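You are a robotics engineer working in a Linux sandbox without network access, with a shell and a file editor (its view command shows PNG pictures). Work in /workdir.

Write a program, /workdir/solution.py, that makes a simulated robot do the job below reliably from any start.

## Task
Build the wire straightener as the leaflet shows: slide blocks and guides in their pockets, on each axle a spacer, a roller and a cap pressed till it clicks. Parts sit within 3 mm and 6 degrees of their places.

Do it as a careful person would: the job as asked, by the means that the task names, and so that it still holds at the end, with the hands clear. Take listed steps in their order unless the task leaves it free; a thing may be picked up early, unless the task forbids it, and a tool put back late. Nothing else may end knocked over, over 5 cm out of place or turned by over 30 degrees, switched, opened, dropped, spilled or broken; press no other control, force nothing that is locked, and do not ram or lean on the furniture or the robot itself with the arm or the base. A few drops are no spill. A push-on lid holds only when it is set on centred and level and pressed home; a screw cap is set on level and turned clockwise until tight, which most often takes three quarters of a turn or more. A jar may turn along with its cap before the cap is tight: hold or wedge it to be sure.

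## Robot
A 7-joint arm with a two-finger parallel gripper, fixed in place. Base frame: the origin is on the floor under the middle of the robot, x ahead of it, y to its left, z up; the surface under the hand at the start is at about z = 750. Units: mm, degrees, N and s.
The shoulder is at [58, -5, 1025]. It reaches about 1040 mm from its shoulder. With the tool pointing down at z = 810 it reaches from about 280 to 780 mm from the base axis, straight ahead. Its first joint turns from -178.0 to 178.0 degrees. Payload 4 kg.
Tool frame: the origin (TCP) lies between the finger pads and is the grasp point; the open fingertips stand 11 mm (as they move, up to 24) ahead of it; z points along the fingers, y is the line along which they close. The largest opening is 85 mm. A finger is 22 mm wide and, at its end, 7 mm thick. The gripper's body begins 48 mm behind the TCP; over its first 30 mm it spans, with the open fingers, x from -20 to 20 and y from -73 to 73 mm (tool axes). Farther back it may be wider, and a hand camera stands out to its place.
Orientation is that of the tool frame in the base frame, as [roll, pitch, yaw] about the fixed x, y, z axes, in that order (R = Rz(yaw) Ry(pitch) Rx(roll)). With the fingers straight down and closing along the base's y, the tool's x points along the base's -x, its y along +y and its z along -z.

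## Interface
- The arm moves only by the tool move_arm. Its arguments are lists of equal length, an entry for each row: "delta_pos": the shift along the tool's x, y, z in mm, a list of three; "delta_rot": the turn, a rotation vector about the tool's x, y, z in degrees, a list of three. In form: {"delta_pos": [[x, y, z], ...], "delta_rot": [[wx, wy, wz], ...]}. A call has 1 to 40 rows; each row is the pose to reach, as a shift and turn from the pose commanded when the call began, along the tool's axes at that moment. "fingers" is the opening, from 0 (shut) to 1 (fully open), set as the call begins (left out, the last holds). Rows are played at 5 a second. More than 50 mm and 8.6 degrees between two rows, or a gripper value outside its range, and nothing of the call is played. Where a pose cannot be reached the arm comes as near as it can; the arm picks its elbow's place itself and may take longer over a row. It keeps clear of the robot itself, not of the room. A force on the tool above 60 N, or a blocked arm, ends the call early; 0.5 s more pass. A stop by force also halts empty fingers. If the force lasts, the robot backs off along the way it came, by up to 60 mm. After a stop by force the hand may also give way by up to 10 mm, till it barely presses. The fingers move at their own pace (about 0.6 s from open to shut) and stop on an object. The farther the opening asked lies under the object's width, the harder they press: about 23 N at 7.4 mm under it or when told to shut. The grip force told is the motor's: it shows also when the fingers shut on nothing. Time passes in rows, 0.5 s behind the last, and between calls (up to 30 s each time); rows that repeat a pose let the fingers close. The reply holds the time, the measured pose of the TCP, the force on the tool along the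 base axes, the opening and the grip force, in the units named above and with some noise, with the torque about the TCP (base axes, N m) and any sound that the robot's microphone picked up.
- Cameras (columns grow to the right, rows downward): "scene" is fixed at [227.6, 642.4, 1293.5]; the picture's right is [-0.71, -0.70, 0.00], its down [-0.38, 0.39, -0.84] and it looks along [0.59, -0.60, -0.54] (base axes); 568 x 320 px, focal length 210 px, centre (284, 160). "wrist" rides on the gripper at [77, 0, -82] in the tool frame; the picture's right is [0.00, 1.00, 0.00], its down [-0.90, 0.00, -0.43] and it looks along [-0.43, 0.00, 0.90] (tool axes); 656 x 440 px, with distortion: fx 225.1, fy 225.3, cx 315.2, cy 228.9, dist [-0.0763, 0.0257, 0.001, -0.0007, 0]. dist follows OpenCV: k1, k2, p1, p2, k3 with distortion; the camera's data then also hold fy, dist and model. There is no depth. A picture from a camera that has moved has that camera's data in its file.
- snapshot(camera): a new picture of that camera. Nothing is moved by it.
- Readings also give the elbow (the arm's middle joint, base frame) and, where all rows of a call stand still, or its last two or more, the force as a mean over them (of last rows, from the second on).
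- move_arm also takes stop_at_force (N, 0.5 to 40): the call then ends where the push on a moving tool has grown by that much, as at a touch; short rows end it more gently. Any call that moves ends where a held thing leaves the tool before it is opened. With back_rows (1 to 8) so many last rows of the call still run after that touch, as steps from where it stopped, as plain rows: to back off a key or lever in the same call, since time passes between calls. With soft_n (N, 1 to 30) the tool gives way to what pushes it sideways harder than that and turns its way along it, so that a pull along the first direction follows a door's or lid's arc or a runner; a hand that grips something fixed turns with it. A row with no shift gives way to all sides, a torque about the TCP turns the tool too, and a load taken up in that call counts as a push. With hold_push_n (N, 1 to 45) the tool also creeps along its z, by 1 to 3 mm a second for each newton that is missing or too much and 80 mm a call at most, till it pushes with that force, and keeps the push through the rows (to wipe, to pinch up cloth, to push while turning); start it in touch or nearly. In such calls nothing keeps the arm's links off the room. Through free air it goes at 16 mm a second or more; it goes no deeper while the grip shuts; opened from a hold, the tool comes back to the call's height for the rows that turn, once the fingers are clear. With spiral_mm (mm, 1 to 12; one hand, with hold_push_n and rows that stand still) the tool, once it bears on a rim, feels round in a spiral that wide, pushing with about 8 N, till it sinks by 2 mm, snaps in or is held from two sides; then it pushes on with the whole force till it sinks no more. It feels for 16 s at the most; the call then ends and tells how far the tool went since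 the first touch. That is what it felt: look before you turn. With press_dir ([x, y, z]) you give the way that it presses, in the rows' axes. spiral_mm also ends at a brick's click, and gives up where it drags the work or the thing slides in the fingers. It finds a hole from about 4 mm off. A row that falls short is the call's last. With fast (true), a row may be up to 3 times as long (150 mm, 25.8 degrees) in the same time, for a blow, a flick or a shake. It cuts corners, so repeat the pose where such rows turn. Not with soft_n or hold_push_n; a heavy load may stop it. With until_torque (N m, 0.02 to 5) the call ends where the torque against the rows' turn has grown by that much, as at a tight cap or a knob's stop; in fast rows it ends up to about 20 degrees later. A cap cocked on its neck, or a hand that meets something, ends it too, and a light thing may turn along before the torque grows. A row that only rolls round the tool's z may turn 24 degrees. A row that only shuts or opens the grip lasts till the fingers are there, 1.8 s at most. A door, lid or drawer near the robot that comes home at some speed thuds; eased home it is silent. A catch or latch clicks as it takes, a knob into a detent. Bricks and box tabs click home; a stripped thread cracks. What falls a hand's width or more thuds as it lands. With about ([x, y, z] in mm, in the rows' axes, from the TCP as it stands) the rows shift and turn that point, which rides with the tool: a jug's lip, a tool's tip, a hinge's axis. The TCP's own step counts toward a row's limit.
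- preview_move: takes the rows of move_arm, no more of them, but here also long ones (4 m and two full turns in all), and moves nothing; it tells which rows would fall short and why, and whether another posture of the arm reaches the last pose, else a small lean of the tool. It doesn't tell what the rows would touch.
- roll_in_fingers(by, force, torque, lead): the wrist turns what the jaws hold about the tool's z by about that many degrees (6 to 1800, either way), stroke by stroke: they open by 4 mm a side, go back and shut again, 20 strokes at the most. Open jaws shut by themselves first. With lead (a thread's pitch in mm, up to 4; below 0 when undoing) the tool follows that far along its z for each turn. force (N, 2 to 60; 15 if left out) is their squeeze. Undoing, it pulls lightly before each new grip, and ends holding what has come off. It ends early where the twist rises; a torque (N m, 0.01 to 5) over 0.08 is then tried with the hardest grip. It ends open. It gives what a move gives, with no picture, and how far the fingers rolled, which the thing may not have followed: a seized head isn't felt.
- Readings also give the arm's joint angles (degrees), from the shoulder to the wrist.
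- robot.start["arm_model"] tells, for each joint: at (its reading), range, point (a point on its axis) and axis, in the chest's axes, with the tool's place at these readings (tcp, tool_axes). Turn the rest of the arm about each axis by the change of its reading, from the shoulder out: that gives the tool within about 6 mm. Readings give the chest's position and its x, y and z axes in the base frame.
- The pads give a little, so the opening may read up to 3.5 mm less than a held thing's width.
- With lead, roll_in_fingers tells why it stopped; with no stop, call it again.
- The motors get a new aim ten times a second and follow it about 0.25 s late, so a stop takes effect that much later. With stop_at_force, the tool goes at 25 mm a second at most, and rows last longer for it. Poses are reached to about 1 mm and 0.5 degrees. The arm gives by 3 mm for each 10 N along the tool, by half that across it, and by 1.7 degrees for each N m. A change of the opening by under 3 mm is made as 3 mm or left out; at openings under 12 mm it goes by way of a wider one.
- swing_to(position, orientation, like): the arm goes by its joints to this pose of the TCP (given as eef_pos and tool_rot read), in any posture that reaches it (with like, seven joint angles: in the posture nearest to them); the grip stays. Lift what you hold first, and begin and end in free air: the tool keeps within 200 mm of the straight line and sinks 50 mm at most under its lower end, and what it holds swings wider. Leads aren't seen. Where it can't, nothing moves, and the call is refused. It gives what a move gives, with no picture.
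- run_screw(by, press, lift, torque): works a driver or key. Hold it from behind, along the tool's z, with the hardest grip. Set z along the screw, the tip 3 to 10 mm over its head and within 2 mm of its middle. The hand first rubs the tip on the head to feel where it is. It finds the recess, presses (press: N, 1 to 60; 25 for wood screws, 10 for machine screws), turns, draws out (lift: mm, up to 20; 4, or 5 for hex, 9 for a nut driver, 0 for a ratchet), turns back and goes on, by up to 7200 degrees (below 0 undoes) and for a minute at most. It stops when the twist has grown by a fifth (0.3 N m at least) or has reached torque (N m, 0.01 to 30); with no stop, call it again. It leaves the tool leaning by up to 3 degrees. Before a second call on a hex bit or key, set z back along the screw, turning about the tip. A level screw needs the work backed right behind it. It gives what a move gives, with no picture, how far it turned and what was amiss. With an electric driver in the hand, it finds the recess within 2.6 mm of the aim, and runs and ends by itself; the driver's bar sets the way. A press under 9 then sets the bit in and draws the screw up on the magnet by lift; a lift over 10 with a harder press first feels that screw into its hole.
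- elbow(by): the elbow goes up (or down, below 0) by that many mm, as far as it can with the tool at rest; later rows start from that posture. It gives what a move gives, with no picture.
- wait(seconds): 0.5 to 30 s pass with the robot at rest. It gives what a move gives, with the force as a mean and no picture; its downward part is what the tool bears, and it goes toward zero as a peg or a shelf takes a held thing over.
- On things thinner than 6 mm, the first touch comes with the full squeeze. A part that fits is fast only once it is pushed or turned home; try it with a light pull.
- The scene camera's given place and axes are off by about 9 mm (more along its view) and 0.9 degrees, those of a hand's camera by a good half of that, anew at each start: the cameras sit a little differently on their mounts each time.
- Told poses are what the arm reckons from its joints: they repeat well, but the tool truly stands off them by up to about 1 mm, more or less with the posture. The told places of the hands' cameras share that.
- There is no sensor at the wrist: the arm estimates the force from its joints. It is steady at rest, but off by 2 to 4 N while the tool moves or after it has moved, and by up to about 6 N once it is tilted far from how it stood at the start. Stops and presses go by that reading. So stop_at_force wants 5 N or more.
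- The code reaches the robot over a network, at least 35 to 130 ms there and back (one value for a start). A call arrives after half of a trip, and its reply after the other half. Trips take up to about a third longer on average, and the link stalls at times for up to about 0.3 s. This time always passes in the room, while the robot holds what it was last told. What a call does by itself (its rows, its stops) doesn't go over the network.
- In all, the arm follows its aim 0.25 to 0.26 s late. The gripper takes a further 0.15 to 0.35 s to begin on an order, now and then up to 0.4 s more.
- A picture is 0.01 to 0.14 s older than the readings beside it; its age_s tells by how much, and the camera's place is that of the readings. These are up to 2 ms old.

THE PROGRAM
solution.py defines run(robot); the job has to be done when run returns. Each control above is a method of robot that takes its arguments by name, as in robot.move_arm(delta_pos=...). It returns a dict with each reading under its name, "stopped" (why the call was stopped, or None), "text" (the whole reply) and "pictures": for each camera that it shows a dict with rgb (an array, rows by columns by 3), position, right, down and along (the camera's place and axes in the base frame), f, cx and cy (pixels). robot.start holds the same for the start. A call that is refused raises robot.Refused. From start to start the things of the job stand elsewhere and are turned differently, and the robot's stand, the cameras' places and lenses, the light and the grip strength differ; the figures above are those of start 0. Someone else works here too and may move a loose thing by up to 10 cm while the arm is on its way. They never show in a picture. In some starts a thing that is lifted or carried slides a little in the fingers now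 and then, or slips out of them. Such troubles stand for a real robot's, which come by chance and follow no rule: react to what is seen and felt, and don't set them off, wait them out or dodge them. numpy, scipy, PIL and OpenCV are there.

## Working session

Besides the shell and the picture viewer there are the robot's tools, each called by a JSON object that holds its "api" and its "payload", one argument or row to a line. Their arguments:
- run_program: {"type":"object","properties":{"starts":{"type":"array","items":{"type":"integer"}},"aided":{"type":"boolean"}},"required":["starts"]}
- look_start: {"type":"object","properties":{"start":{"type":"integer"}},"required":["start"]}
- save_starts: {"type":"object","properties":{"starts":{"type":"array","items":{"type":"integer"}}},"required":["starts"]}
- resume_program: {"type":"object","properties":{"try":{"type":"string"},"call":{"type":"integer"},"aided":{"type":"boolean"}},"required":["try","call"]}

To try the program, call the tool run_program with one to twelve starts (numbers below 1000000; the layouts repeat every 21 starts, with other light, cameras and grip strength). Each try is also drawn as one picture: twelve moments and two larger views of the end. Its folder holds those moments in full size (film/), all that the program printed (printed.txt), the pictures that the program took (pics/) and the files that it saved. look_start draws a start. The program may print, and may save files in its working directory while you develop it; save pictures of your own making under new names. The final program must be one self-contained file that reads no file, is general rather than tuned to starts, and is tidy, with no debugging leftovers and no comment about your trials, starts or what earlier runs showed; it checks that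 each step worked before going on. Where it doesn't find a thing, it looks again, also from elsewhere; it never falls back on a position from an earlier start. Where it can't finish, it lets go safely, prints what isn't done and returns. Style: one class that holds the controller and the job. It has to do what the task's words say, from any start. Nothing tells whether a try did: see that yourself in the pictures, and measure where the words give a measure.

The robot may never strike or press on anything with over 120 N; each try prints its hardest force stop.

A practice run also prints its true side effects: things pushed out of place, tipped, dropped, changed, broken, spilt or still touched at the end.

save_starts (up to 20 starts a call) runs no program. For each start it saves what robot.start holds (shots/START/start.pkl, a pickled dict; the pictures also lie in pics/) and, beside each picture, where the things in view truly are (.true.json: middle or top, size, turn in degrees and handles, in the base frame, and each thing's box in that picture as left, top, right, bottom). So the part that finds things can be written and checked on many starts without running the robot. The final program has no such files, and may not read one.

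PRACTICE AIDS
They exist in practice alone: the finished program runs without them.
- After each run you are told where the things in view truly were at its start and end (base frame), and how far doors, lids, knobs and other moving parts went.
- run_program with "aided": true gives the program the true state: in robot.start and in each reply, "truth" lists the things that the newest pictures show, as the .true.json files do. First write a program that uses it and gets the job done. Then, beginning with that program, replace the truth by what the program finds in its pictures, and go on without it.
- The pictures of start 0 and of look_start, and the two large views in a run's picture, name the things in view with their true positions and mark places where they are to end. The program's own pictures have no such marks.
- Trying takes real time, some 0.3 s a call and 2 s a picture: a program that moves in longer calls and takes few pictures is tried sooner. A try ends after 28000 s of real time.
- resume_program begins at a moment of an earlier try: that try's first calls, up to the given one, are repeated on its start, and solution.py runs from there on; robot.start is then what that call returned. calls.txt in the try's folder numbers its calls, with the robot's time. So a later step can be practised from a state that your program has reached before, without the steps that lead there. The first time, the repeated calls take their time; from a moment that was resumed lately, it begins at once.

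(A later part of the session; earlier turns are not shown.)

View /tmp/a.png

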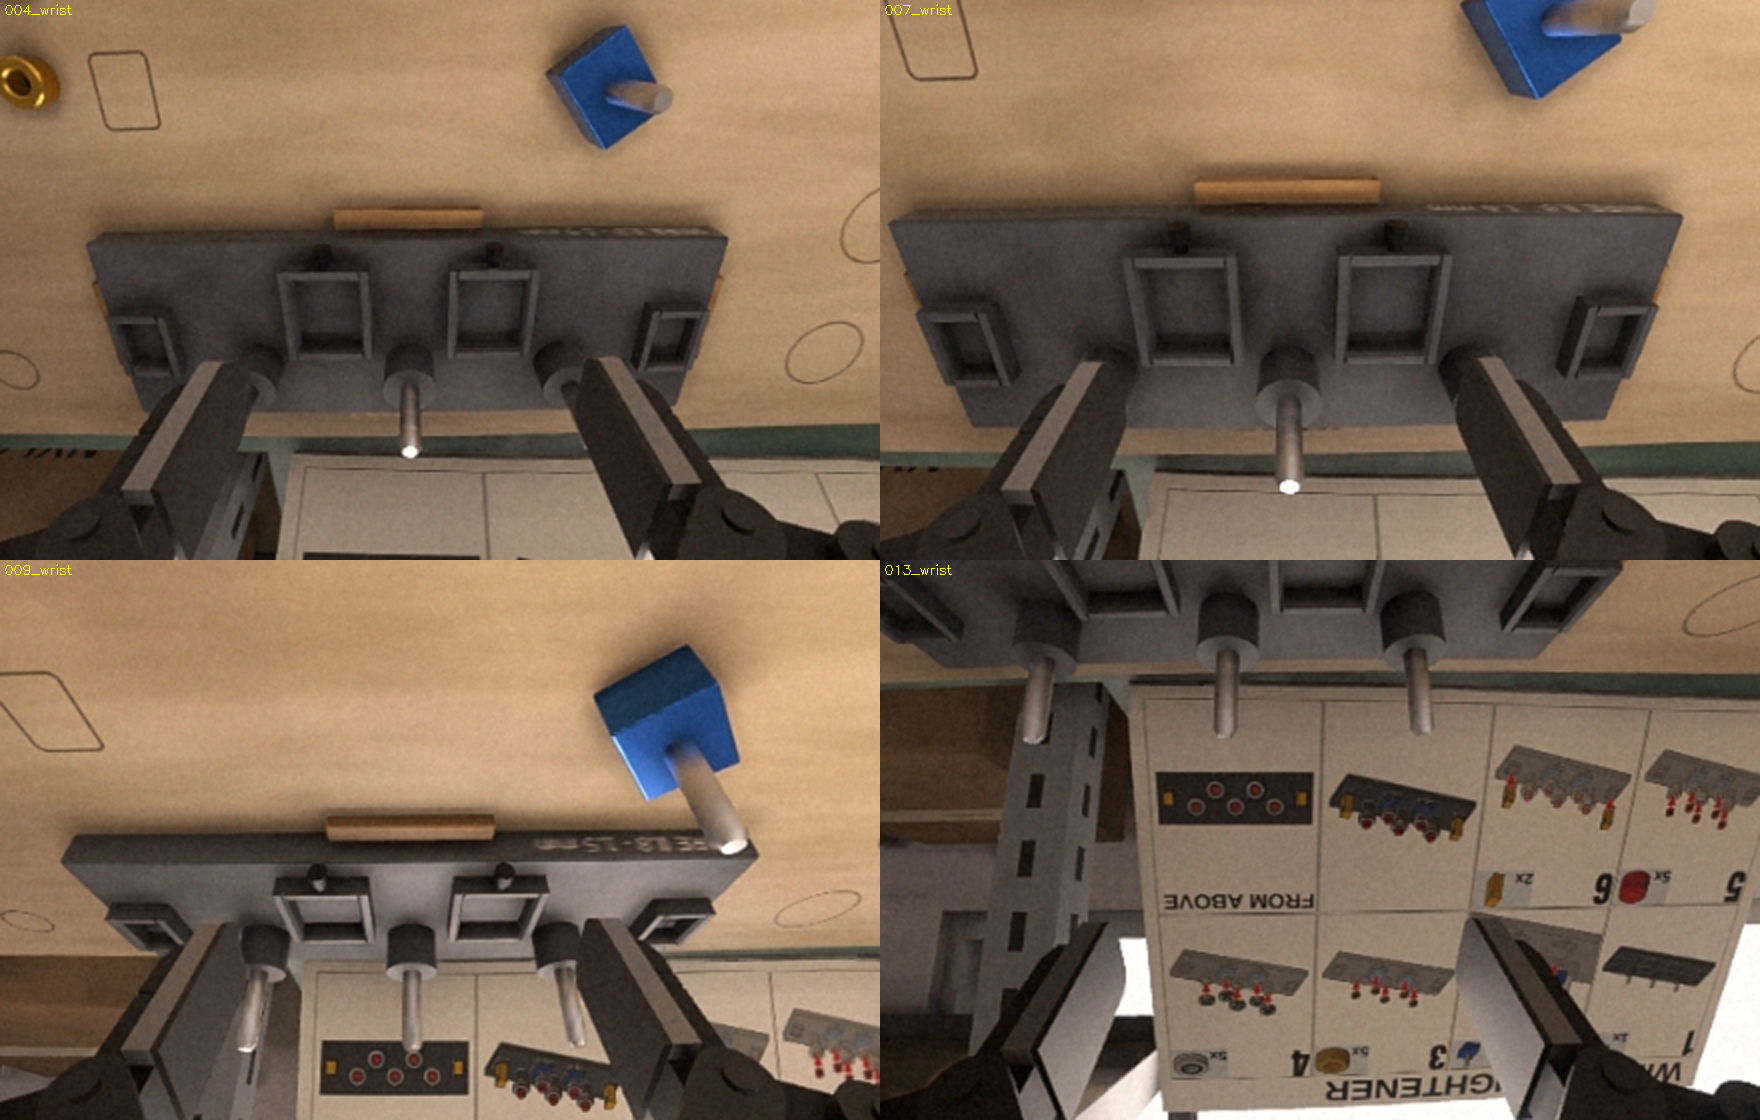

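View /tmp/b.png

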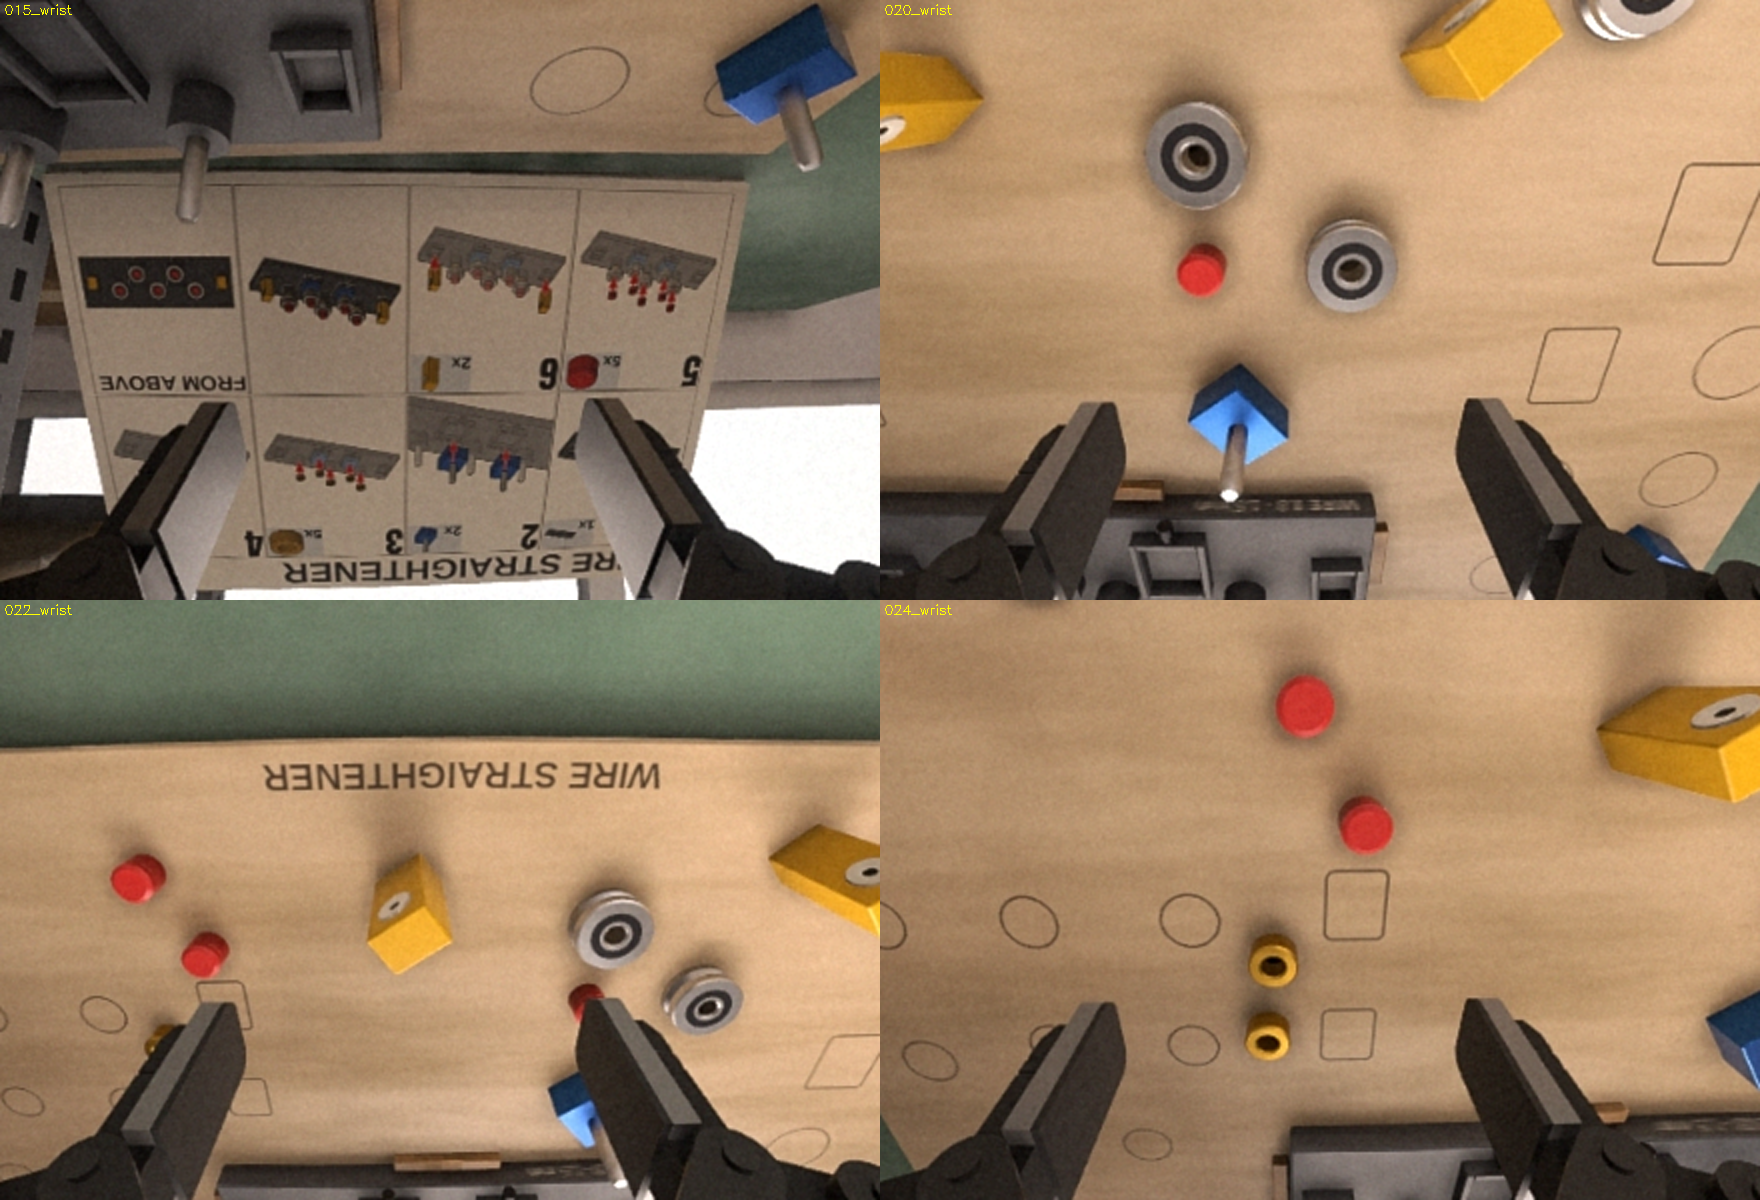

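```bash
cd /workdir; cat > dev/mini.py <<'EOF'
import numpy as np, os, sys, time, pickle
from scipy.spatial.transform import Rotation as Rot
def rmat(rpy): return Rot.from_euler('xyz',rpy,degrees=True).as_matrix()
R0=np.diag([-1.,1,-1])
def ori(yaw=0,tilt=0,roll=0):
    return Rot.from_euler('z',yaw,degrees=True).as_matrix()@Rot.from_euler('y',-tilt,degrees=True).as_matrix()@Rot.from_euler('x',roll,degrees=True).as_matrix()@R0
class A:
    def __init__(s,robot):
        s.r=robot; s.p=np.array(robot.start['eef_pos']); s.R=rmat(robot.start['tool_rot']); s.log=[]; s.o=robot.start
    def go(s,p,R=None,step=35,hold=0,**kw):
        R=s.R if R is None else R
        dp=s.R.T@(np.array(p,float)-s.p); dr=Rot.from_matrix(s.R.T@R).as_rotvec(degrees=True)
        n=min(int(max(np.linalg.norm(dp)/step,np.linalg.norm(dr)/7))+1,40-hold)
        f=[(i+1)/n for i in range(n)]+[1]*hold
        o=s.r.move_arm(delta_pos=[(dp*k).tolist() for k in f],delta_rot=[(dr*k).tolist() for k in f],**kw)
        s.p=np.array(p,float); s.R=R; s.o=o
        print('go',np.round(p,1),kw,'->',o['eef_pos'],o['tool_rot'],'F',o['wrist_force'],'w',o['grip_width'],o['finger_force'],'q',o['joint angles'],'t',o['time_s'],o['stopped'],{k:v for k,v in o.items() if k not in ('stopped','text','time_s','eef_pos','tool_rot','wrist_force','wrist_torque','grip_width','finger_force','joint angles','elbow','chest position','chest axes','pictures','truth',"joints allow a turn about the tool's z of")})
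        if o['stopped'] or 'hold_push_n' in kw:
            s.p=np.array(o['eef_pos']); s.R=rmat(o['tool_rot'])
        return o
    def snap(s,cam='wrist'):
        o=s.r.snapshot(camera=cam); o['read']=s.o; s.log.append(o); return o
    def save(s): pickle.dump(s.log,open('log.pkl','wb'))
EOF
cat > solution.py <<'EOF'
import sys; sys.path.insert(0,'/workdir/dev')
from mini import *
def run(robot):
    a=A(robot)
    th=robot.start['truth']
    a.go([520,150,1000],ori(0,0))
    for p,o in [([560,150,1000],(0,0,0)),([560,350,1000],(0,0,0)),([560,-50,1000],(0,0,0)),([540,150,900],(0,0,0)),([540,200,900],(60,0,0)),([540,200,900],(110,0,0)),([540,200,900],(0,-25,0)),([540,100,900],(-60,0,0)),([540,100,900],(-110,0,0)),([500,150,900],(0,25,0)),([540,100,900],(0,0,25)),([540,200,900],(0,0,-25)),
        ([640,200,900],(0,10,0)),([640,280,880],(45,10,0)),([660,130,880],(-45,10,0)),([670,200,880],(0,10,25)),([670,240,880],(0,10,-25)),([620,450,980],(40,15,0)),([620,-100,950],(-20,10,0))]:
        a.go(p,ori(*o),hold=2); a.snap()
    a.go([500,150,900],ori(0,0,0),hold=2); a.snap('scene')
    for f in [1,.6,.45,.3,.2,0]:
        a.go([500,150,900],ori(0,0,0),hold=6,fingers=f); a.snap()
    a.go([330,400,1150],ori(45,0,0),hold=2); a.snap('scene')
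    a.go([330,400,1150],ori(135,0,0),hold=2); a.snap('scene')
    a.go([330,400,1150],ori(135,0,0),hold=6,fingers=1); a.snap('scene')
    a.save()
EOF
```

```text
(no output)
```

{"api": "run_program", "payload": {
  "starts": [0],
  "aided": true
}}

```text
start 0: the program ran to its end; ended at 82 s after 59 calls; force stops 0; side effects: none; picture: runs/003_start0/film.png
truly, at the start (base frame, mm): blue slide block middle [741.0, 508.0, 786.0], turned 60.0 degrees; blue slide block middle [635.0, 300.0, 786.0], turned 128.0 degrees; yellow wire guide middle [503.0, 368.0, 784.0], turned -139.0 degrees; yellow wire guide middle [514.0, 210.0, 784.0], turned -145.0 degrees; brass spacer middle [594.0, 95.0, 767.0], turned -166.0 degrees; grooved steel roller middle [483.0, 421.0, 768.0], turned -8.0 degrees; brass spacer middle [366.0, -24.0, 755.0], turned -26.0 degrees; grooved steel roller middle [533.0, 292.0, 768.0], turned 81.0 degrees; brass spacer middle [723.0, -146.0, 755.0], turned 30.0 degrees; grooved steel roller middle [599.0, 582.0, 756.0], turned -97.0 degrees; brass spacer middle [469.0, 35.0, 767.0], turned 105.0 degrees; grooved steel roller middle [571.0, 342.0, 768.0], turned -103.0 degrees; brass spacer middle [630.0, 92.0, 767.0], turned 10.0 degrees; grooved steel roller middle [509.0, 548.0, 768.0], turned -178.0 degrees; red axle cap middle [508.0, 106.0, 768.0], turned 92.0 degrees; red axle cap middle [606.0, -84.0, 768.0], turned -53.0 degrees
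truly, at the end (base frame, mm): blue slide block middle [741.0, 508.0, 786.0], turned 60.0 degrees; blue slide block middle [635.0, 300.0, 786.0], turned 128.0 degrees; yellow wire guide middle [503.0, 368.0, 784.0], turned -139.0 degrees; yellow wire guide middle [514.0, 210.0, 784.0], turned -145.0 degrees; brass spacer middle [594.0, 95.0, 767.0], turned -166.0 degrees; grooved steel roller middle [483.0, 421.0, 768.0], turned -8.0 degrees; grooved steel roller middle [533.0, 292.0, 768.0], turned 81.0 degrees; grooved steel roller middle [599.0, 582.0, 756.0], turned -97.0 degrees; grooved steel roller middle [571.0, 342.0, 768.0], turned -103.0 degrees; brass spacer middle [630.0, 92.0, 767.0], turned 10.0 degrees; grooved steel roller middle [509.0, 548.0, 768.0], turned -178.0 degrees; red axle cap middle [508.0, 106.0, 768.0], turned 92.0 degrees; red axle cap middle [572.0, 290.0, 768.0], turned -6.0 degrees; red axle cap middle [543.0, 125.0, 768.0], turned -136.0 degrees; straightener kit board middle [635.0, 230.0, 759.0], turned -90.0 degrees; carton of handles middle [610.0, 740.0, 805.0], turned -90.0 degrees
t its end (1 is at the shoulder); short by 12.0 mm and 2.0 degrees)'}
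go [ 620 -100  950] {} -> [345.6, -72.6, 967.2] [-176.9, 12.5, 115.1] F [0.8, 0.4, 1.3] w 85.2 0.1 q [-68.2, 10.2, -74.2, 121.0, 27.0, 58.0, 94.3] t 54.8 None {'mean force': [0.28, 0.05, 1.62]}
go [500 150 900] {} -> [437.0, 185.1, 898.8] [-176.3, 1.3, 134.7] F [1.1, -2.2, 0.4] w 85.2 0.0 q [-9.1, 40.9, -59.9, 99.8, 39.5, 67.0, 70.8] t 57.8 None {'mean force': [0.93, -1.65, 0.73]}
go [500 150 900] {'fingers': 1} -> [437.0, 185.0, 898.9] [-176.3, 1.3, 134.7] F [1.2, -2.1, 0.3] w 85.2 0.1 q [-9.1, 40.9, -59.9, 99.8, 39.5, 67.0, 70.9] t 59.8 None {'mean force': [1.08, -2.15, 0.31]}
go [500 150 900] {'fingers': 0.6} -> [437.0, 185.0, 898.9] [-176.3, 1.3, 134.7] F [1.1, -2.2, 0.3] w 51.2 0.0 q [-9.1, 40.9, -59.9, 99.8, 39.5, 67.0, 70.9] t 62.3 None {'mean force': [1.07, -2.17, 0.3]}
go [500 150 900] {'fingers': 0.45} -> [437.0, 185.0, 898.9] [-176.3, 1.3, 134.7] F [1.0, -2.1, 0.4] w 38.1 0.1 q [-9.1, 40.9, -59.9, 99.8, 39.5, 67.0, 70.9] t 64.7 None {'mean force': [1.07, -2.18, 0.3]}
go [500 150 900] {'fingers': 0.3} -> [437.0, 185.0, 898.9] [-176.3, 1.3, 134.7] F [1.0, -2.2, 0.3] w 25.2 0.1 q [-9.1, 40.9, -59.9, 99.8, 39.5, 67.0, 70.9] t 67.2 None {'mean force': [1.06, -2.19, 0.35]}
go [500 150 900] {'fingers': 0.2} -> [437.0, 185.0, 898.9] [-176.3, 1.3, 134.7] F [1.0, -2.2, 0.4] w 17.2 0.1 q [-9.1, 40.9, -59.9, 99.8, 39.5, 67.0, 70.9] t 69.6 None {'mean force': [1.06, -2.18, 0.38]}
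go [500 150 900] {'fingers': 0} -> [437.0, 185.0, 898.9] [-176.3, 1.3, 134.7] F [1.0, -2.2, 0.5] w 0.0 17.4 q [-9.1, 40.9, -59.9, 99.8, 39.5, 67.0, 70.9] t 72.0 None {'mean force': [1.03, -2.22, 0.41]}
go [ 330  400 1150] {} -> [489.5, 435.7, 1085.3] [-176.5, -1.3, 171.2] F [0.4, -1.6, 1.5] w 0.0 17.7 q [44.0, 55.6, -19.9, 11.0, 18.9, 117.6, 123.6] t 75.6 None {'out of reach, approached as far as the arm can': 'row 10 (row 10: joint 6 at its end (1 is at the shoulder); short by 10.0 mm and 1.0 degrees)'}
go [ 330  400 1150] {} -> [488.8, 434.4, 1084.1] [-179.0, -3.1, -130.2] F [1.1, -0.1, 2.0] w 0.0 17.9 q [39.4, 57.0, -61.7, 16.1, 54.9, 117.5, 175.2] t 78.8 None {'out of reach, approached as far as the arm can': 'row 9 (row 9: joint 6, 7 at its end (1 is at the shoulder); short by 2.0 mm and 4.0 degrees)'}
go [ 330  400 1150] {'fingers': 1} -> [488.7, 434.5, 1083.8] [-179.0, -3.1, -130.2] F [1.2, -0.3, 2.0] w 85.2 0.2 q [39.5, 57.0, -61.5, 16.1, 54.9, 117.6, 175.2] t 81.7 None {'mean force': [1.23, -0.22, 2.04]}
```

```bash
cd /workdir; head -21 runs/003_start0/printed.txt | cut -c1-330 | sed "s/{'mean force.*//; s/F \[.*q \[/q[/"; ls runs/003_start0/pics/*scene.png runs/003_start0/film
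```

```text
go [ 520  150 1000] {} -> [520.0, 150.2, 999.7] [-179.9, -0.1, -180.0] q[-15.4, 39.1, -61.8, 79.9, 34.2, 81.1, 133.9] t 1.5 None {}
go [ 560  150 1000] {} -> [560.1, 149.9, 999.3] [180.0, -0.1, -180.0] q[-12.1, 43.1, -59.5, 71.5, 36.3, 84.5, 136.9] t 2.9 None 
go [ 560  350 1000] {} -> [559.6, 349.7, 999.6] [-179.9, 0.0, -180.0] q[17.8, 53.0, -53.9, 46.6, 40.3, 94.2, 126.1] t 5.1 None 
go [ 560  -50 1000] {} -> [560.2, -50.4, 999.8] [180.0, -0.1, -180.0] q[-37.8, 42.3, -63.5, 75.9, 37.2, 83.7, 156.9] t 8.6 None 
go [540 150 900] {} -> [539.2, 149.6, 899.9] [-179.9, -0.1, -180.0] q[-13.4, 46.6, -56.5, 86.3, 40.4, 69.2, 130.5] t 11.0 None 
go [540 200 900] {} -> [539.8, 200.3, 899.6] [180.0, 0.0, -120.0] q[-11.8, 59.5, -76.8, 82.2, 57.8, 82.8, 175.3] t 13.8 None 
go [540 200 900] {} -> [537.3, 200.1, 899.1] [-179.9, 0.2, -107.8] q[-7.5, 86.3, -117.3, 83.2, 89.5, 117.4, 175.4] t 15.4 None {'out of reach, approached as far as the arm can': 'row 3 (row 3: joint 6, 7 at its end (1 is at the shoulder); short by 2.0 mm and 7.0 degrees)'}
go [540 200 900] {} -> [537.4, 200.3, 900.1] [179.8, -24.8, 142.0] q[-16.3, 73.4, -87.5, 66.6, 48.9, 94.3, 89.4] t 19.6 None 
go [540 100 900] {} -> [475.9, 121.7, 899.4] [179.6, 0.1, 82.4] q[-25.6, 49.2, -74.5, 100.6, 50.7, 71.4, 19.8] t 22.7 None 
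go [540 100 900] {} -> [476.4, 121.4, 899.5] [179.8, -0.1, 32.0] q[-22.3, 42.2, -63.4, 100.5, 42.0, 64.5, -22.7] t 25.3 None 
go [500 150 900] {} -> [475.2, 185.1, 899.0] [179.7, 25.3, 142.1] q[-2.1, 48.5, -71.4, 107.4, 72.0, 81.1, 46.8] t 29.6 None 
go [540 100 900] {} -> [476.1, 121.2, 899.5] [155.1, 0.4, 142.2] q[-47.2, 60.3, -93.4, 120.2, 72.3, 55.0, 67.3] t 31.8 None 
go [540 200 900] {} -> [537.4, 200.1, 899.8] [-155.3, 0.3, 141.9] q[8.0, 65.7, -63.8, 54.2, 54.1, 109.7, 86.8] t 34.4 None 
go [640 200 900] {} -> [616.4, 139.1, 900.1] [-179.9, 10.3, 141.9] q[-11.4, 55.2, -64.7, 77.7, 60.1, 77.8, 86.2] t 36.3 None 
go [640 280 880] {} -> [665.7, 201.9, 879.9] [-179.6, 10.2, -172.8] q[-7.7, 64.4, -71.4, 68.1, 67.2, 77.4, 131.4] t 38.7 None 
go [660 130 880] {} -> [589.6, 71.8, 880.2] [179.7, 10.0, 97.2] q[-15.2, 53.0, -57.6, 80.6, 53.6, 77.4, 48.5] t 42.4 None 
go [670 200 880] {} -> [640.3, 120.2, 880.4] [154.8, 10.2, 141.9] q[-32.4, 56.9, -71.2, 98.2, 72.1, 45.6, 82.0] t 45.0 None 
go [670 240 880] {} -> [664.9, 152.4, 880.3] [-155.2, 10.2, 142.2] q[16.2, 73.2, -48.8, 24.4, 63.6, 110.6, 109.0] t 47.7 None 
go [620 450 980] {} -> [737.4, 314.3, 963.6] [-176.5, 13.6, 175.5] q[28.9, 71.4, -53.2, 1.5, 63.5, 98.3, 147.3] t 50.0 None {'out of reach, approached as far as the arm can': 'row 7 (row 7: joint 4 at its end (1 is at the shoulder); short by 12.0 mm and 2.0 degrees)'}
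go [ 620 -100  950] {} -> [345.6, -72.6, 967.2] [-176.9, 12.5, 115.1] q[-68.2, 10.2, -74.2, 121.0, 27.0, 58.0, 94.3] t 54.8 None 
go [500 150 900] {} -> [437.0, 185.1, 898.8] [-176.3, 1.3, 134.7] q[-9.1, 40.9, -59.9, 99.8, 39.5, 67.0, 70.8] t 57.8 None 
runs/003_start0/pics/000_scene.png
runs/003_start0/pics/050_scene.png
runs/003_start0/pics/066_scene.png
runs/003_start0/pics/068_scene.png
runs/003_start0/pics/070_scene.png

runs/003_start0/film:
00_0s.png
01_5s.png
02_20s.png
03_25s.png
04_39s.png
05_45s.png
06_58s.png
07_58s.png
08_72s.png
09_76s.png
10_82s.png
11_82s.png
```

```bash
cd /workdir; python3 -c "
import pickle,glob,json
seen={}
for f in ['runs/002_start0/log.pkl','runs/003_start0/log.pkl']:
    for o in pickle.load(open(f,'rb')):
        for t in o['truth']:
            if not any(k in t['name'] for k in ['block','guide','spacer','roller','cap']): seen[t['name']]=t
for t in seen.values(): print(t)
for f in glob.glob('shots/*/pics/*.true.json'):
    for t in json.load(open(f))['things']:
        if not any(k in t['name'] for k in ['block','guide','spacer','roller','cap']): print(f,t)
"; cd runs/003_start0/pics; ls *.png | tr '\n' ' '; python3 - <<'EOF'
import cv2,numpy as np
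a=[cv2.resize(cv2.imread(f)[y:y+130,x:x+150],None,fx=4,fy=4,interpolation=cv2.INTER_CUBIC) for f,x,y in [('050_scene.png',270,60),('066_scene.png',220,0),('070_scene.png',220,0)]]
cv2.imwrite('/tmp/a.png',np.hstack(a))
EOF
```

```text
{'name': 'straightener bed', 'centre': [735.0, 230.0, 793.0], 'size': [260.0, 90.0, 63.0], 'yaw': -90.0, 'tilt': 0, 'foot_top_z': [762.0, 825.0]}
{'name': 'straightener kit board', 'centre': [635.0, 230.0, 759.0], 'size': [660.0, 350.0, 18.0], 'yaw': -90.0, 'tilt': 0, 'foot_top_z': [750.0, 768.0]}
{'name': 'straightener leaflet', 'centre': [937.0, 367.0, 883.0], 'size': [420.0, 193.0, 265.0], 'yaw': -93.0, 'tilt': 0, 'foot_top_z': [750.0, 1015.0]}
{'name': 'carton of handles', 'centre': [610.0, 740.0, 805.0], 'size': [240.0, 220.0, 110.0], 'yaw': -90.0, 'tilt': 0, 'foot_top_z': [750.0, 860.0]}
shots/3/pics/000_wrist.true.json {'name': 'straightener kit board', 'centre': [635.0, 80.0, 759.0], 'size': [660.0, 350.0, 18.0], 'yaw': -90.0, 'tilt': 0, 'foot_top_z': [750.0, 768.0], 'box': [54, 234, 412, 359]}
shots/3/pics/000_scene.true.json {'name': 'straightener kit board', 'centre': [635.0, 80.0, 759.0], 'size': [660.0, 350.0, 18.0], 'yaw': -90.0, 'tilt': 0, 'foot_top_z': [750.0, 768.0], 'box': [296, 98, 412, 185]}
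000_scene.png 000_wrist.png 003_wrist.png 006_wrist.png 008_wrist.png 011_wrist.png 013_wrist.png 015_wrist.png 018_wrist.png 020_wrist.png 023_wrist.png 025_wrist.png 028_wrist.png 030_wrist.png 032_wrist.png 035_wrist.png 037_wrist.png 040_wrist.png 042_wrist.png 045_wrist.png 047_wrist.png 050_scene.png 052_wrist.png 054_wrist.png 057_wrist.png 059_wrist.png 061_wrist.png 064_wrist.png 066_scene.png 068_scene.png 070_scene.png 
```

View /tmp/a.png

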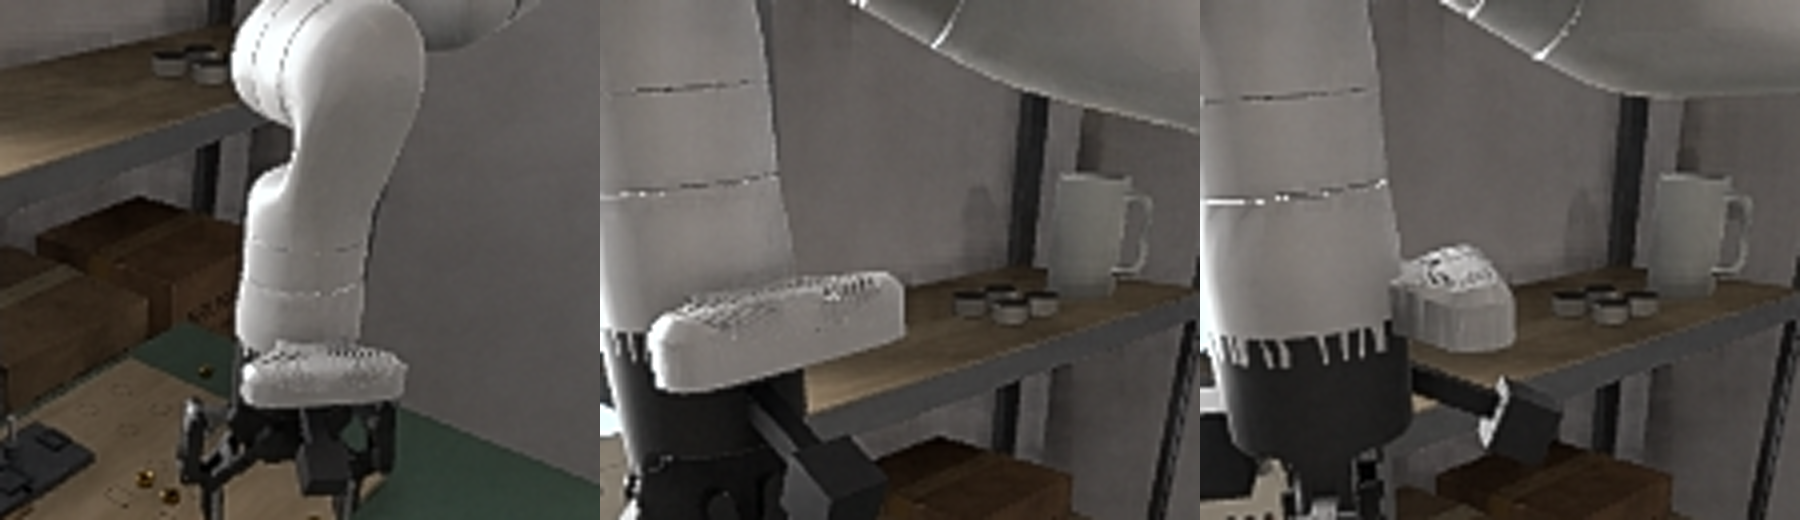

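```bash
cd /workdir; cat > dev/geo.py <<'EOF'
import numpy as np, cv2, pickle, time
from scipy.spatial.transform import Rotation as Rot
from scipy.optimize import least_squares
def rmat(rpy): return Rot.from_euler('xyz',rpy,degrees=True).as_matrix()
def rv(v): return cv2.Rodrigues(np.asarray(v,float))[0]
def load(f):
    V=[]
    for o in pickle.load(open(f,'rb')):
        if 'wrist' in o['pictures']:
            p=dict(o['pictures']['wrist']); p['R']=np.array([p['right'],p['down'],p['along']]).T; p['read']=o.get('read'); p['truth']=o.get('truth'); V.append(p)
    return V
def cam(v,c):
    return v['R']@rv(np.radians(c[3:6])), v['position']+v['R']@c[:3]
def proj(v,c,P):
    R,t=cam(v,c); q=(np.asarray(P,float)-t)@R
    x,y=q[...,0]/q[...,2],q[...,1]/q[...,2]; k1,k2,p1,p2,_=v['dist']; r2=x*x+y*y
    e=np.r_[c[6:],np.zeros(5)]
    k1=k1+e[3]*.01; k2=k2+e[4]*.01
    s=1+k1*r2+k2*r2*r2
    return np.stack([(v['f']+e[0])*(x*s+2*p1*x*y+p2*(r2+2*x*x))+v['cx']+e[1],(v['fy']+e[0])*(y*s+p1*(r2+2*y*y)+2*p2*x*y)+v['cy']+e[2]],-1)
def rays(v,c,uv):
    e=np.r_[c[6:],np.zeros(5)]
    K=np.array([[v['f']+e[0],0,v['cx']+e[1]],[0,v['fy']+e[0],v['cy']+e[2]],[0,0,1]])
    n=cv2.undistortPoints(np.asarray(uv,float).reshape(-1,1,2),K,v['dist']+np.array([e[3]*.01,e[4]*.01,0,0,0])).reshape(-1,2)
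    R,t=cam(v,c); return np.c_[n,np.ones(len(n))]@R.T,t
def onplane(v,c,uv,z):
    d,t=rays(v,c,uv); return t+d*((z-t[2])/d[:,2:3])
def ortho(v,c,x0,x1,y0,y1,z,res=1.,img=None):
    X,Y=np.meshgrid(np.arange(x0,x1,res),np.arange(y0,y1,res),indexing='ij')
    P=np.stack([X,Y,np.full_like(X,z)],-1); uv=proj(v,c,P).astype(np.float32)
    R,t=cam(v,c); q=(P-t)@R; bad=(q[...,2]<1)|(np.hypot(q[...,0],q[...,1])>2.2*q[...,2]); uv[bad]=-100
    return cv2.remap(v['rgb'] if img is None else img,uv[...,0],uv[...,1],cv2.INTER_CUBIC)
EOF
cat > dev/ba.py <<'EOF'
import sys; sys.path.insert(0,'/workdir/dev')
from geo import *
V=load('runs/003_start0/log.pkl')[:19]
c=np.zeros(6)
sift=cv2.SIFT_create(contrastThreshold=0.015)
x0,y0,res=440,-120,0.7
def feats(v,c):
    im=ortho(v,c,x0,830,y0,580,762,res); g=cv2.cvtColor(im,cv2.COLOR_RGB2GRAY)
    hsv=cv2.cvtColor(cv2.GaussianBlur(im,(0,0),2),cv2.COLOR_RGB2HSV)
    wood=((hsv[...,0]>8)&(hsv[...,0]<22)&(hsv[...,1]>50)&(hsv[...,1]<160)&(hsv[...,2]>80)).astype(np.uint8)
    wood=cv2.erode(wood,np.ones((25,25)))
    return g,wood
for it in range(3):
    F=[feats(v,c) for v in V]
    M=[]
    for i in range(len(V)):
        pts=cv2.goodFeaturesToTrack(cv2.GaussianBlur(F[i][0],(0,0),1.5),60,0.05,12,mask=F[i][1],blockSize=15)
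        if pts is None: continue
        for j in range(len(V)):
            if j==i: continue
            for u,w in pts.reshape(-1,2).astype(int):
                h=14;s=20 if it==0 else 5
                if min(u,w)<h+s or w>=F[j][0].shape[0]-h-s or u>=F[j][0].shape[1]-h-s or not F[j][1][w,u]: continue
                r=cv2.matchTemplate(F[j][0][w-h-s:w+h+s+1,u-h-s:u+h+s+1],F[i][0][w-h:w+h+1,u-h:u+h+1],cv2.TM_CCOEFF_NORMED)
                _,m,_,(a,b)=cv2.minMaxLoc(r)
                if m<0.75 or min(a,b)<1 or max(a,b)>=2*s: continue
                dx=(r[b,a-1]-r[b,a+1])/(2*(r[b,a-1]+r[b,a+1]-2*m)); dy=(r[b-1,a]-r[b+1,a])/(2*(r[b-1,a]+r[b+1,a]-2*m))
                M.append((i,j,*proj(V[i],c,[x0+w*res,y0+u*res,762]),*proj(V[j],c,[x0+(w+b-s+dy)*res,y0+(u+a-s+dx)*res,762])))
    M=np.array(M); I,J=M[:,0].astype(int),M[:,1].astype(int)
    def f(x,per=None):
        A=np.zeros((len(M),3));B=A.copy()
        for k,v in enumerate(V):
            cc=x[1:].copy()
            if per is not None: cc[:6]+=per[k]
            if (I==k).any(): A[I==k]=onplane(v,cc,M[I==k,2:4],x[0])
            if (J==k).any(): B[J==k]=onplane(v,cc,M[J==k,4:6],x[0])
        return (A-B)[:,:2].ravel()
    r=least_squares(f,np.r_[762,c],loss='soft_l1',f_scale=.3); c=r.x[1:]
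    print(len(M),r.x.round(2),np.median(abs(r.fun)))
r2=least_squares(f,np.r_[762,c,np.zeros(5)],loss='soft_l1',f_scale=.3); print(r2.x.round(2),np.median(abs(r2.fun)))
n=len(V)
def g(x): 
    per=x[12:].reshape(n,6); return np.r_[f(x[:12],per),(per/np.array([.3,.3,.3,.06,.06,.06])).ravel()*0.5]
r3=least_squares(g,np.r_[r2.x,np.zeros(6*n)],loss='soft_l1',f_scale=.3,max_nfev=15); print(r3.x[:12].round(2),np.median(abs(r3.fun[:2*len(M)]))); print(r3.x[12:].reshape(n,6).round(2))
pickle.dump((r.x,r2.x,r3.x),open('/tmp/c.pkl','wb'))
EOF
time python3 dev/ba.py
```

```text
8281 [ 7.6193e+02  3.1000e-01 -2.2400e+00  5.0100e+00  1.6000e-01  1.6000e-01
  5.9000e-01] 0.1886443028857201
8515 [ 7.6194e+02  3.1000e-01 -2.2200e+00  5.0100e+00  1.6000e-01  1.6000e-01
  5.9000e-01] 0.1637577949248481
8451 [ 7.6194e+02  3.1000e-01 -2.2200e+00  5.0100e+00  1.6000e-01  1.6000e-01
  5.9000e-01] 0.16506733129148188
[ 7.6192e+02  1.0000e-02 -2.3900e+00  4.8700e+00  1.8000e-01  1.3000e-01
  6.0000e-01  1.9000e-01 -3.8000e-01 -2.0000e-01 -2.0000e-02  1.0000e-02] 0.15416053586173462
[ 7.6204e+02 -7.0000e-02 -2.5700e+00  4.9500e+00  1.7000e-01  1.4000e-01
  6.1000e-01  1.0000e-01 -4.3000e-01 -3.7000e-01  3.0000e-02 -2.0000e-02] 0.06463979276570697
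[[ 0.16  0.06  0.05  0.04 -0.02 -0.02]
 [-0.15 -0.28 -0.05 -0.03 -0.   -0.  ]
 [-0.01  0.12  0.18  0.01 -0.02 -0.  ]
 [ 0.1   0.2   0.13 -0.01 -0.02 -0.02]
 [ 0.08 -0.03  0.06  0.01 -0.    0.02]
 [ 0.05  0.07  0.02  0.01  0.04  0.03]
 [ 0.05 -0.03  0.12 -0.01 -0.01  0.03]
 [-0.04 -0.14 -0.06  0.01 -0.01  0.  ]
 [ 0.05  0.04 -0.27  0.02 -0.01 -0.01]
 [ 0.17 -0.11  0.08  0.    0.01 -0.01]
 [ 0.07 -0.08 -0.01  0.01  0.    0.  ]
 [ 0.02 -0.07  0.07 -0.01  0.    0.01]
 [-0.13  0.14  0.2   0.02  0.03  0.03]
 [-0.08 -0.14 -0.05 -0.03 -0.01 -0.02]
 [ 0.04  0.14 -0.05  0.   -0.01 -0.  ]
 [-0.15  0.07 -0.11 -0.01 -0.   -0.01]
 [-0.32  0.17 -0.16  0.02  0.04  0.01]
 [-0.33 -0.11 -0.09 -0.04  0.   -0.  ]
 [ 0.09 -0.04 -0.09 -0.04  0.02 -0.06]]
real	0m15.075s
user	0m17.846s
sys	0m0.754s
```

```bash
cd /workdir; cat > dev/bedm.py <<'EOF'
import sys; sys.path.insert(0,'/workdir/dev')
from geo import *
V=load('runs/003_start0/log.pkl')[:19]+load('runs/002_start0/log.pkl')
c=pickle.load(open('/tmp/c.pkl','rb'))[0][1:]
def box(cx,cy,hx,hy,z0,z1):
    L=[]
    for z in (z0,z1):
        q=[(cx-hx,cy-hy,z),(cx+hx,cy-hy,z),(cx+hx,cy+hy,z),(cx-hx,cy+hy,z)]
        L+=[(q[i],q[(i+1)%4]) for i in range(4)]
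    return L
def circ(cx,cy,r,z):
    a=np.linspace(0,2*np.pi,25); q=np.c_[cx+r*np.cos(a),cy+r*np.sin(a),z+0*a]; return list(zip(q[:-1],q[1:]))
def model():
    L=box(0,0,45,130,0,14)
    for y in (-56,0,56):
        L+=circ(15,y,9,14)+circ(15,y,9,32)+circ(15,y,4,32)+circ(15,y,4,63)
    for y in (-28,28): L+=box(-15,y,20.5,17.5,20,20)+box(-15,y,16.5,13.5,20,20)
    for y in (-112,112): L+=box(0,y,15.5,12.5,22,22)+box(0,y,11.5,8.5,22,22)
    return np.array(L)+[735,230,762]
out=[]
for k,(x0,y0,x1,y1) in [(21,(100,180,530,370)),(23,(100,100,530,200))]:
    v=V[k]; S=4
    im=cv2.resize(np.clip(v['rgb'][y0:y1,x0:x1,::-1]*1.8,0,255).astype(np.uint8),None,fx=S,fy=S,interpolation=cv2.INTER_CUBIC)
    uv=(proj(v,c,model())-[x0,y0]+.5)*S-.5
    for a,b in uv: cv2.line(im,tuple((a*16).astype(int)),tuple((b*16).astype(int)),(0,255,0),1,cv2.LINE_AA,4)
    out.append(im)
cv2.imwrite('/tmp/a.png',np.vstack(out))
EOF
python3 dev/bedm.py
```

```text
(no output)
```

View /tmp/a.png

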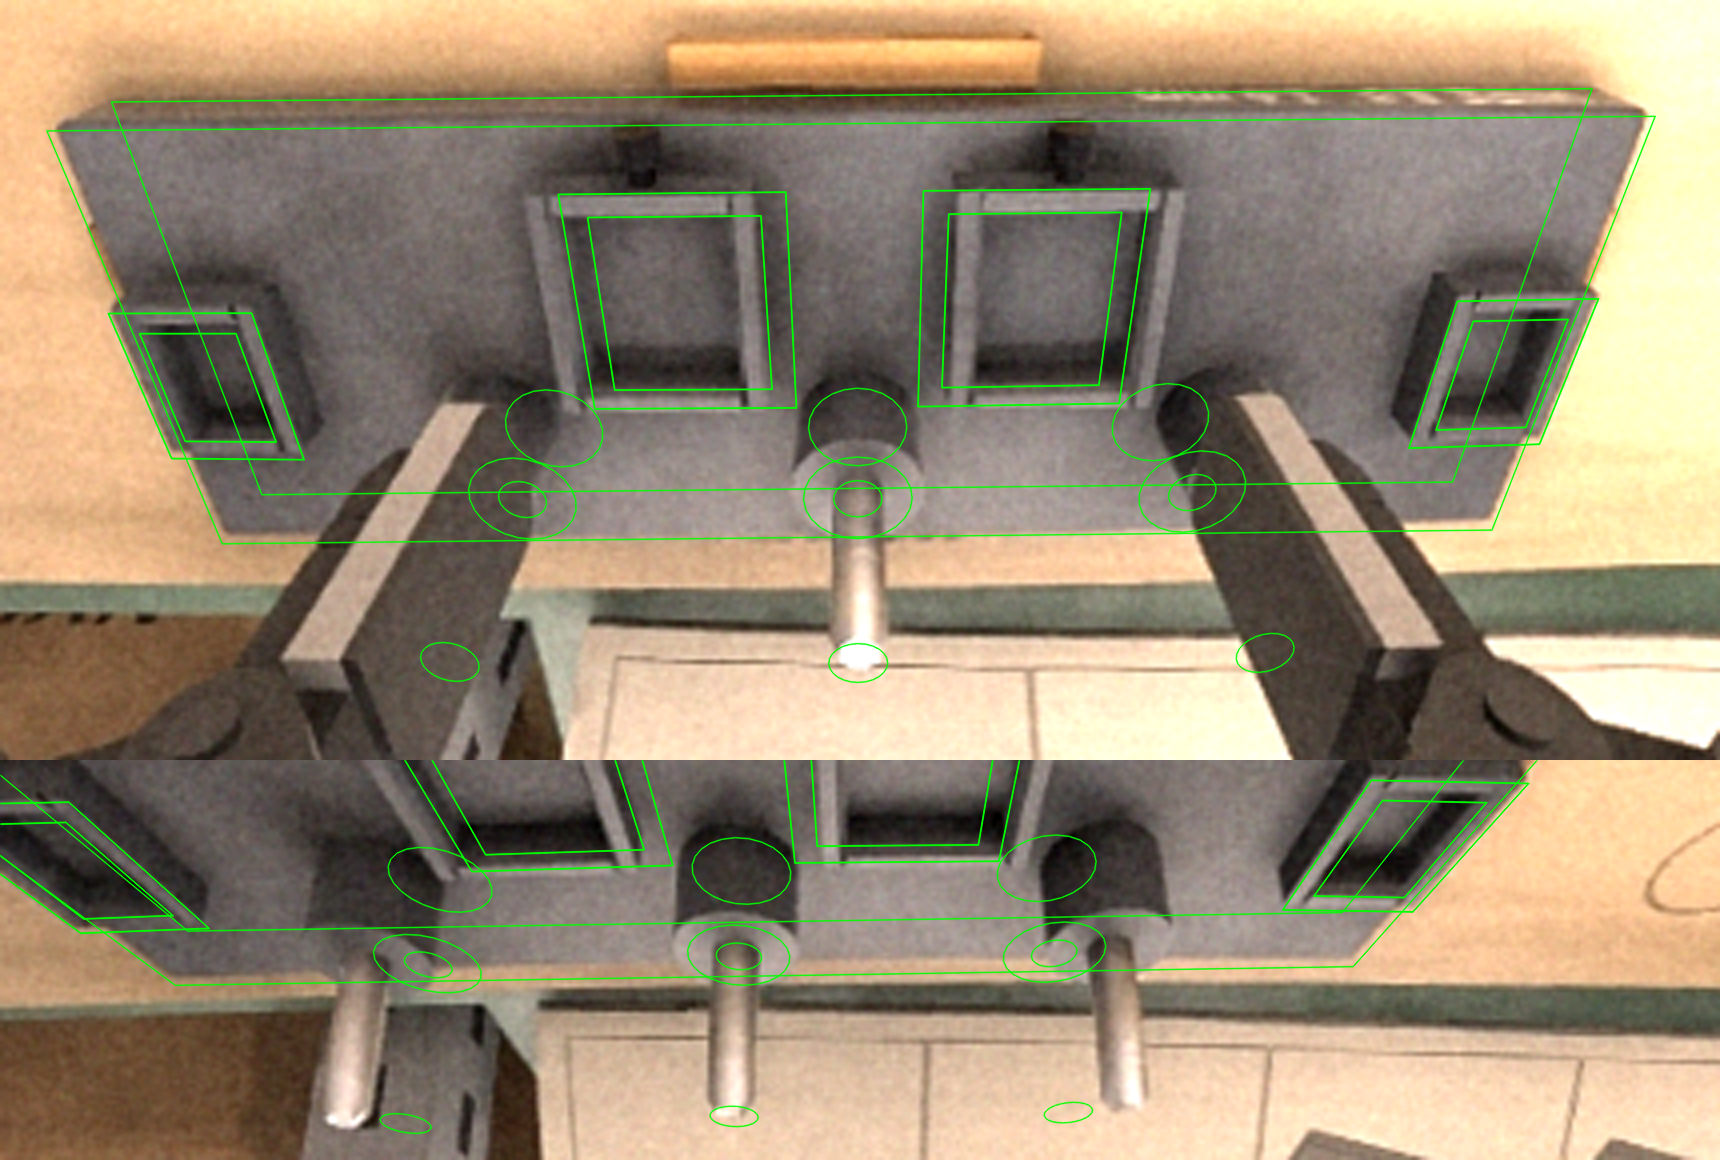

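```bash
cd /workdir; cat > dev/bedm2.py <<'EOF'
import sys; sys.path.insert(0,'/workdir/dev')
from geo import *
from scipy.ndimage import map_coordinates as mc
V=load('runs/003_start0/log.pkl')[:19]+load('runs/002_start0/log.pkl')
c=pickle.load(open('/tmp/c.pkl','rb'))[0][1:]
# finger mask from view with open fingers
def fmask():
    g=np.array([cv2.cvtColor(v['rgb'],cv2.COLOR_RGB2GRAY) for v in V]).astype(float)
    m=np.zeros((440,656),np.uint8)
    for p in ([(222,277),(205,278),(160,345),(0,380),(0,440),(215,440),(236,310)],[(398,277),(420,275),(480,340),(656,380),(656,440),(420,440),(394,310)],[(200,440),(200,415),(430,415),(430,440)]): cv2.fillPoly(m,[np.array(p)],1)
    return m
M=fmask()
def stack(x0,x1,y0,y1,z,res):
    S=[]
    for v in V:
        if np.linalg.norm(v['position']-[735,230,780])>330: continue
        g=cv2.cvtColor(v['rgb'],cv2.COLOR_RGB2GRAY).astype(np.float32)+1; g[M>0]=np.nan
        o=ortho(v,c,x0,x1,y0,y1,z,res,g); o[o<=0]=np.nan; S.append(o)
    return np.array(S)
def sharp(x0,x1,y0,y1,zs):
    out=[]
    for z in zs:
        S=stack(x0,x1,y0,y1,z,.5); G=np.array([np.stack(np.gradient(np.log(s))) for s in S]); out.append(np.nansum(np.nanmean(G,0)**2))
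    out=np.array(out); print((x0,x1,y0,y1),'best z',zs[out.argmax()]-762,(out/out.max()).round(2)[::2])
import warnings; warnings.simplefilter('ignore')
sharp(770,790,90,130,np.arange(770,778,.5))
sharp(695,745,170,220,np.arange(776,786,.5))
sharp(715,755,100,135,np.arange(778,790,.5))
sharp(738,765,215,245,np.arange(786,798,.5))
sharp(742,760,222,238,np.arange(820,830,.5))
ims=[]
for (x0,x1,y0,y1,z) in [(680,790,90,370,774),(690,750,90,370,780),(712,760,90,370,784),(732,770,90,370,792),(740,762,90,370,825)]:
    o=np.nanmean(stack(x0,x1,y0,y1,z,1/6),0); o=np.clip((o-np.nanpercentile(o,1))/(np.nanpercentile(o,60)*1.5-np.nanpercentile(o,1))*255,0,255).astype(np.uint8); o=cv2.cvtColor(o,cv2.COLOR_GRAY2BGR)
    for y in range(-130,131,10):
        cv2.line(o,((y+230-y0)*6,0),((y+230-y0)*6,8),(0,255,0)); cv2.putText(o,str(y),((y+230-y0)*6+2,18),0,.4,(0,255,0))
    for x in range(-50,51,10):
        cv2.line(o,(0,(x+735-x0)*6),(15,(x+735-x0)*6),(0,255,0)); cv2.putText(o,str(x),(16,(x+735-x0)*6+4),0,.4,(0,255,0))
    ims.append(o)
cv2.imwrite('/tmp/a.png',np.vstack(ims))
EOF
python3 dev/bedm2.py
```

```text
(770, 790, 90, 130) best z 15.5 [0.43 0.46 0.44 0.57 0.6  0.72 0.89 0.91]
(695, 745, 170, 220) best z 22.0 [0.41 0.46 0.5  0.55 0.62 0.68 0.79 0.94 1.   0.83]
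(715, 755, 100, 135) best z 21.5 [0.52 0.54 0.61 0.72 0.87 0.99 0.95 0.77 0.58 0.43 0.34 0.29]
(738, 765, 215, 245) best z 31.0 [0.78 0.75 0.74 0.73 0.75 0.81 0.92 1.   0.94 0.76 0.61 0.53]
(742, 760, 222, 238) best z 62.0 [0.65 0.69 0.76 0.92 1.   0.92 0.7  0.57 0.4  0.25]
```

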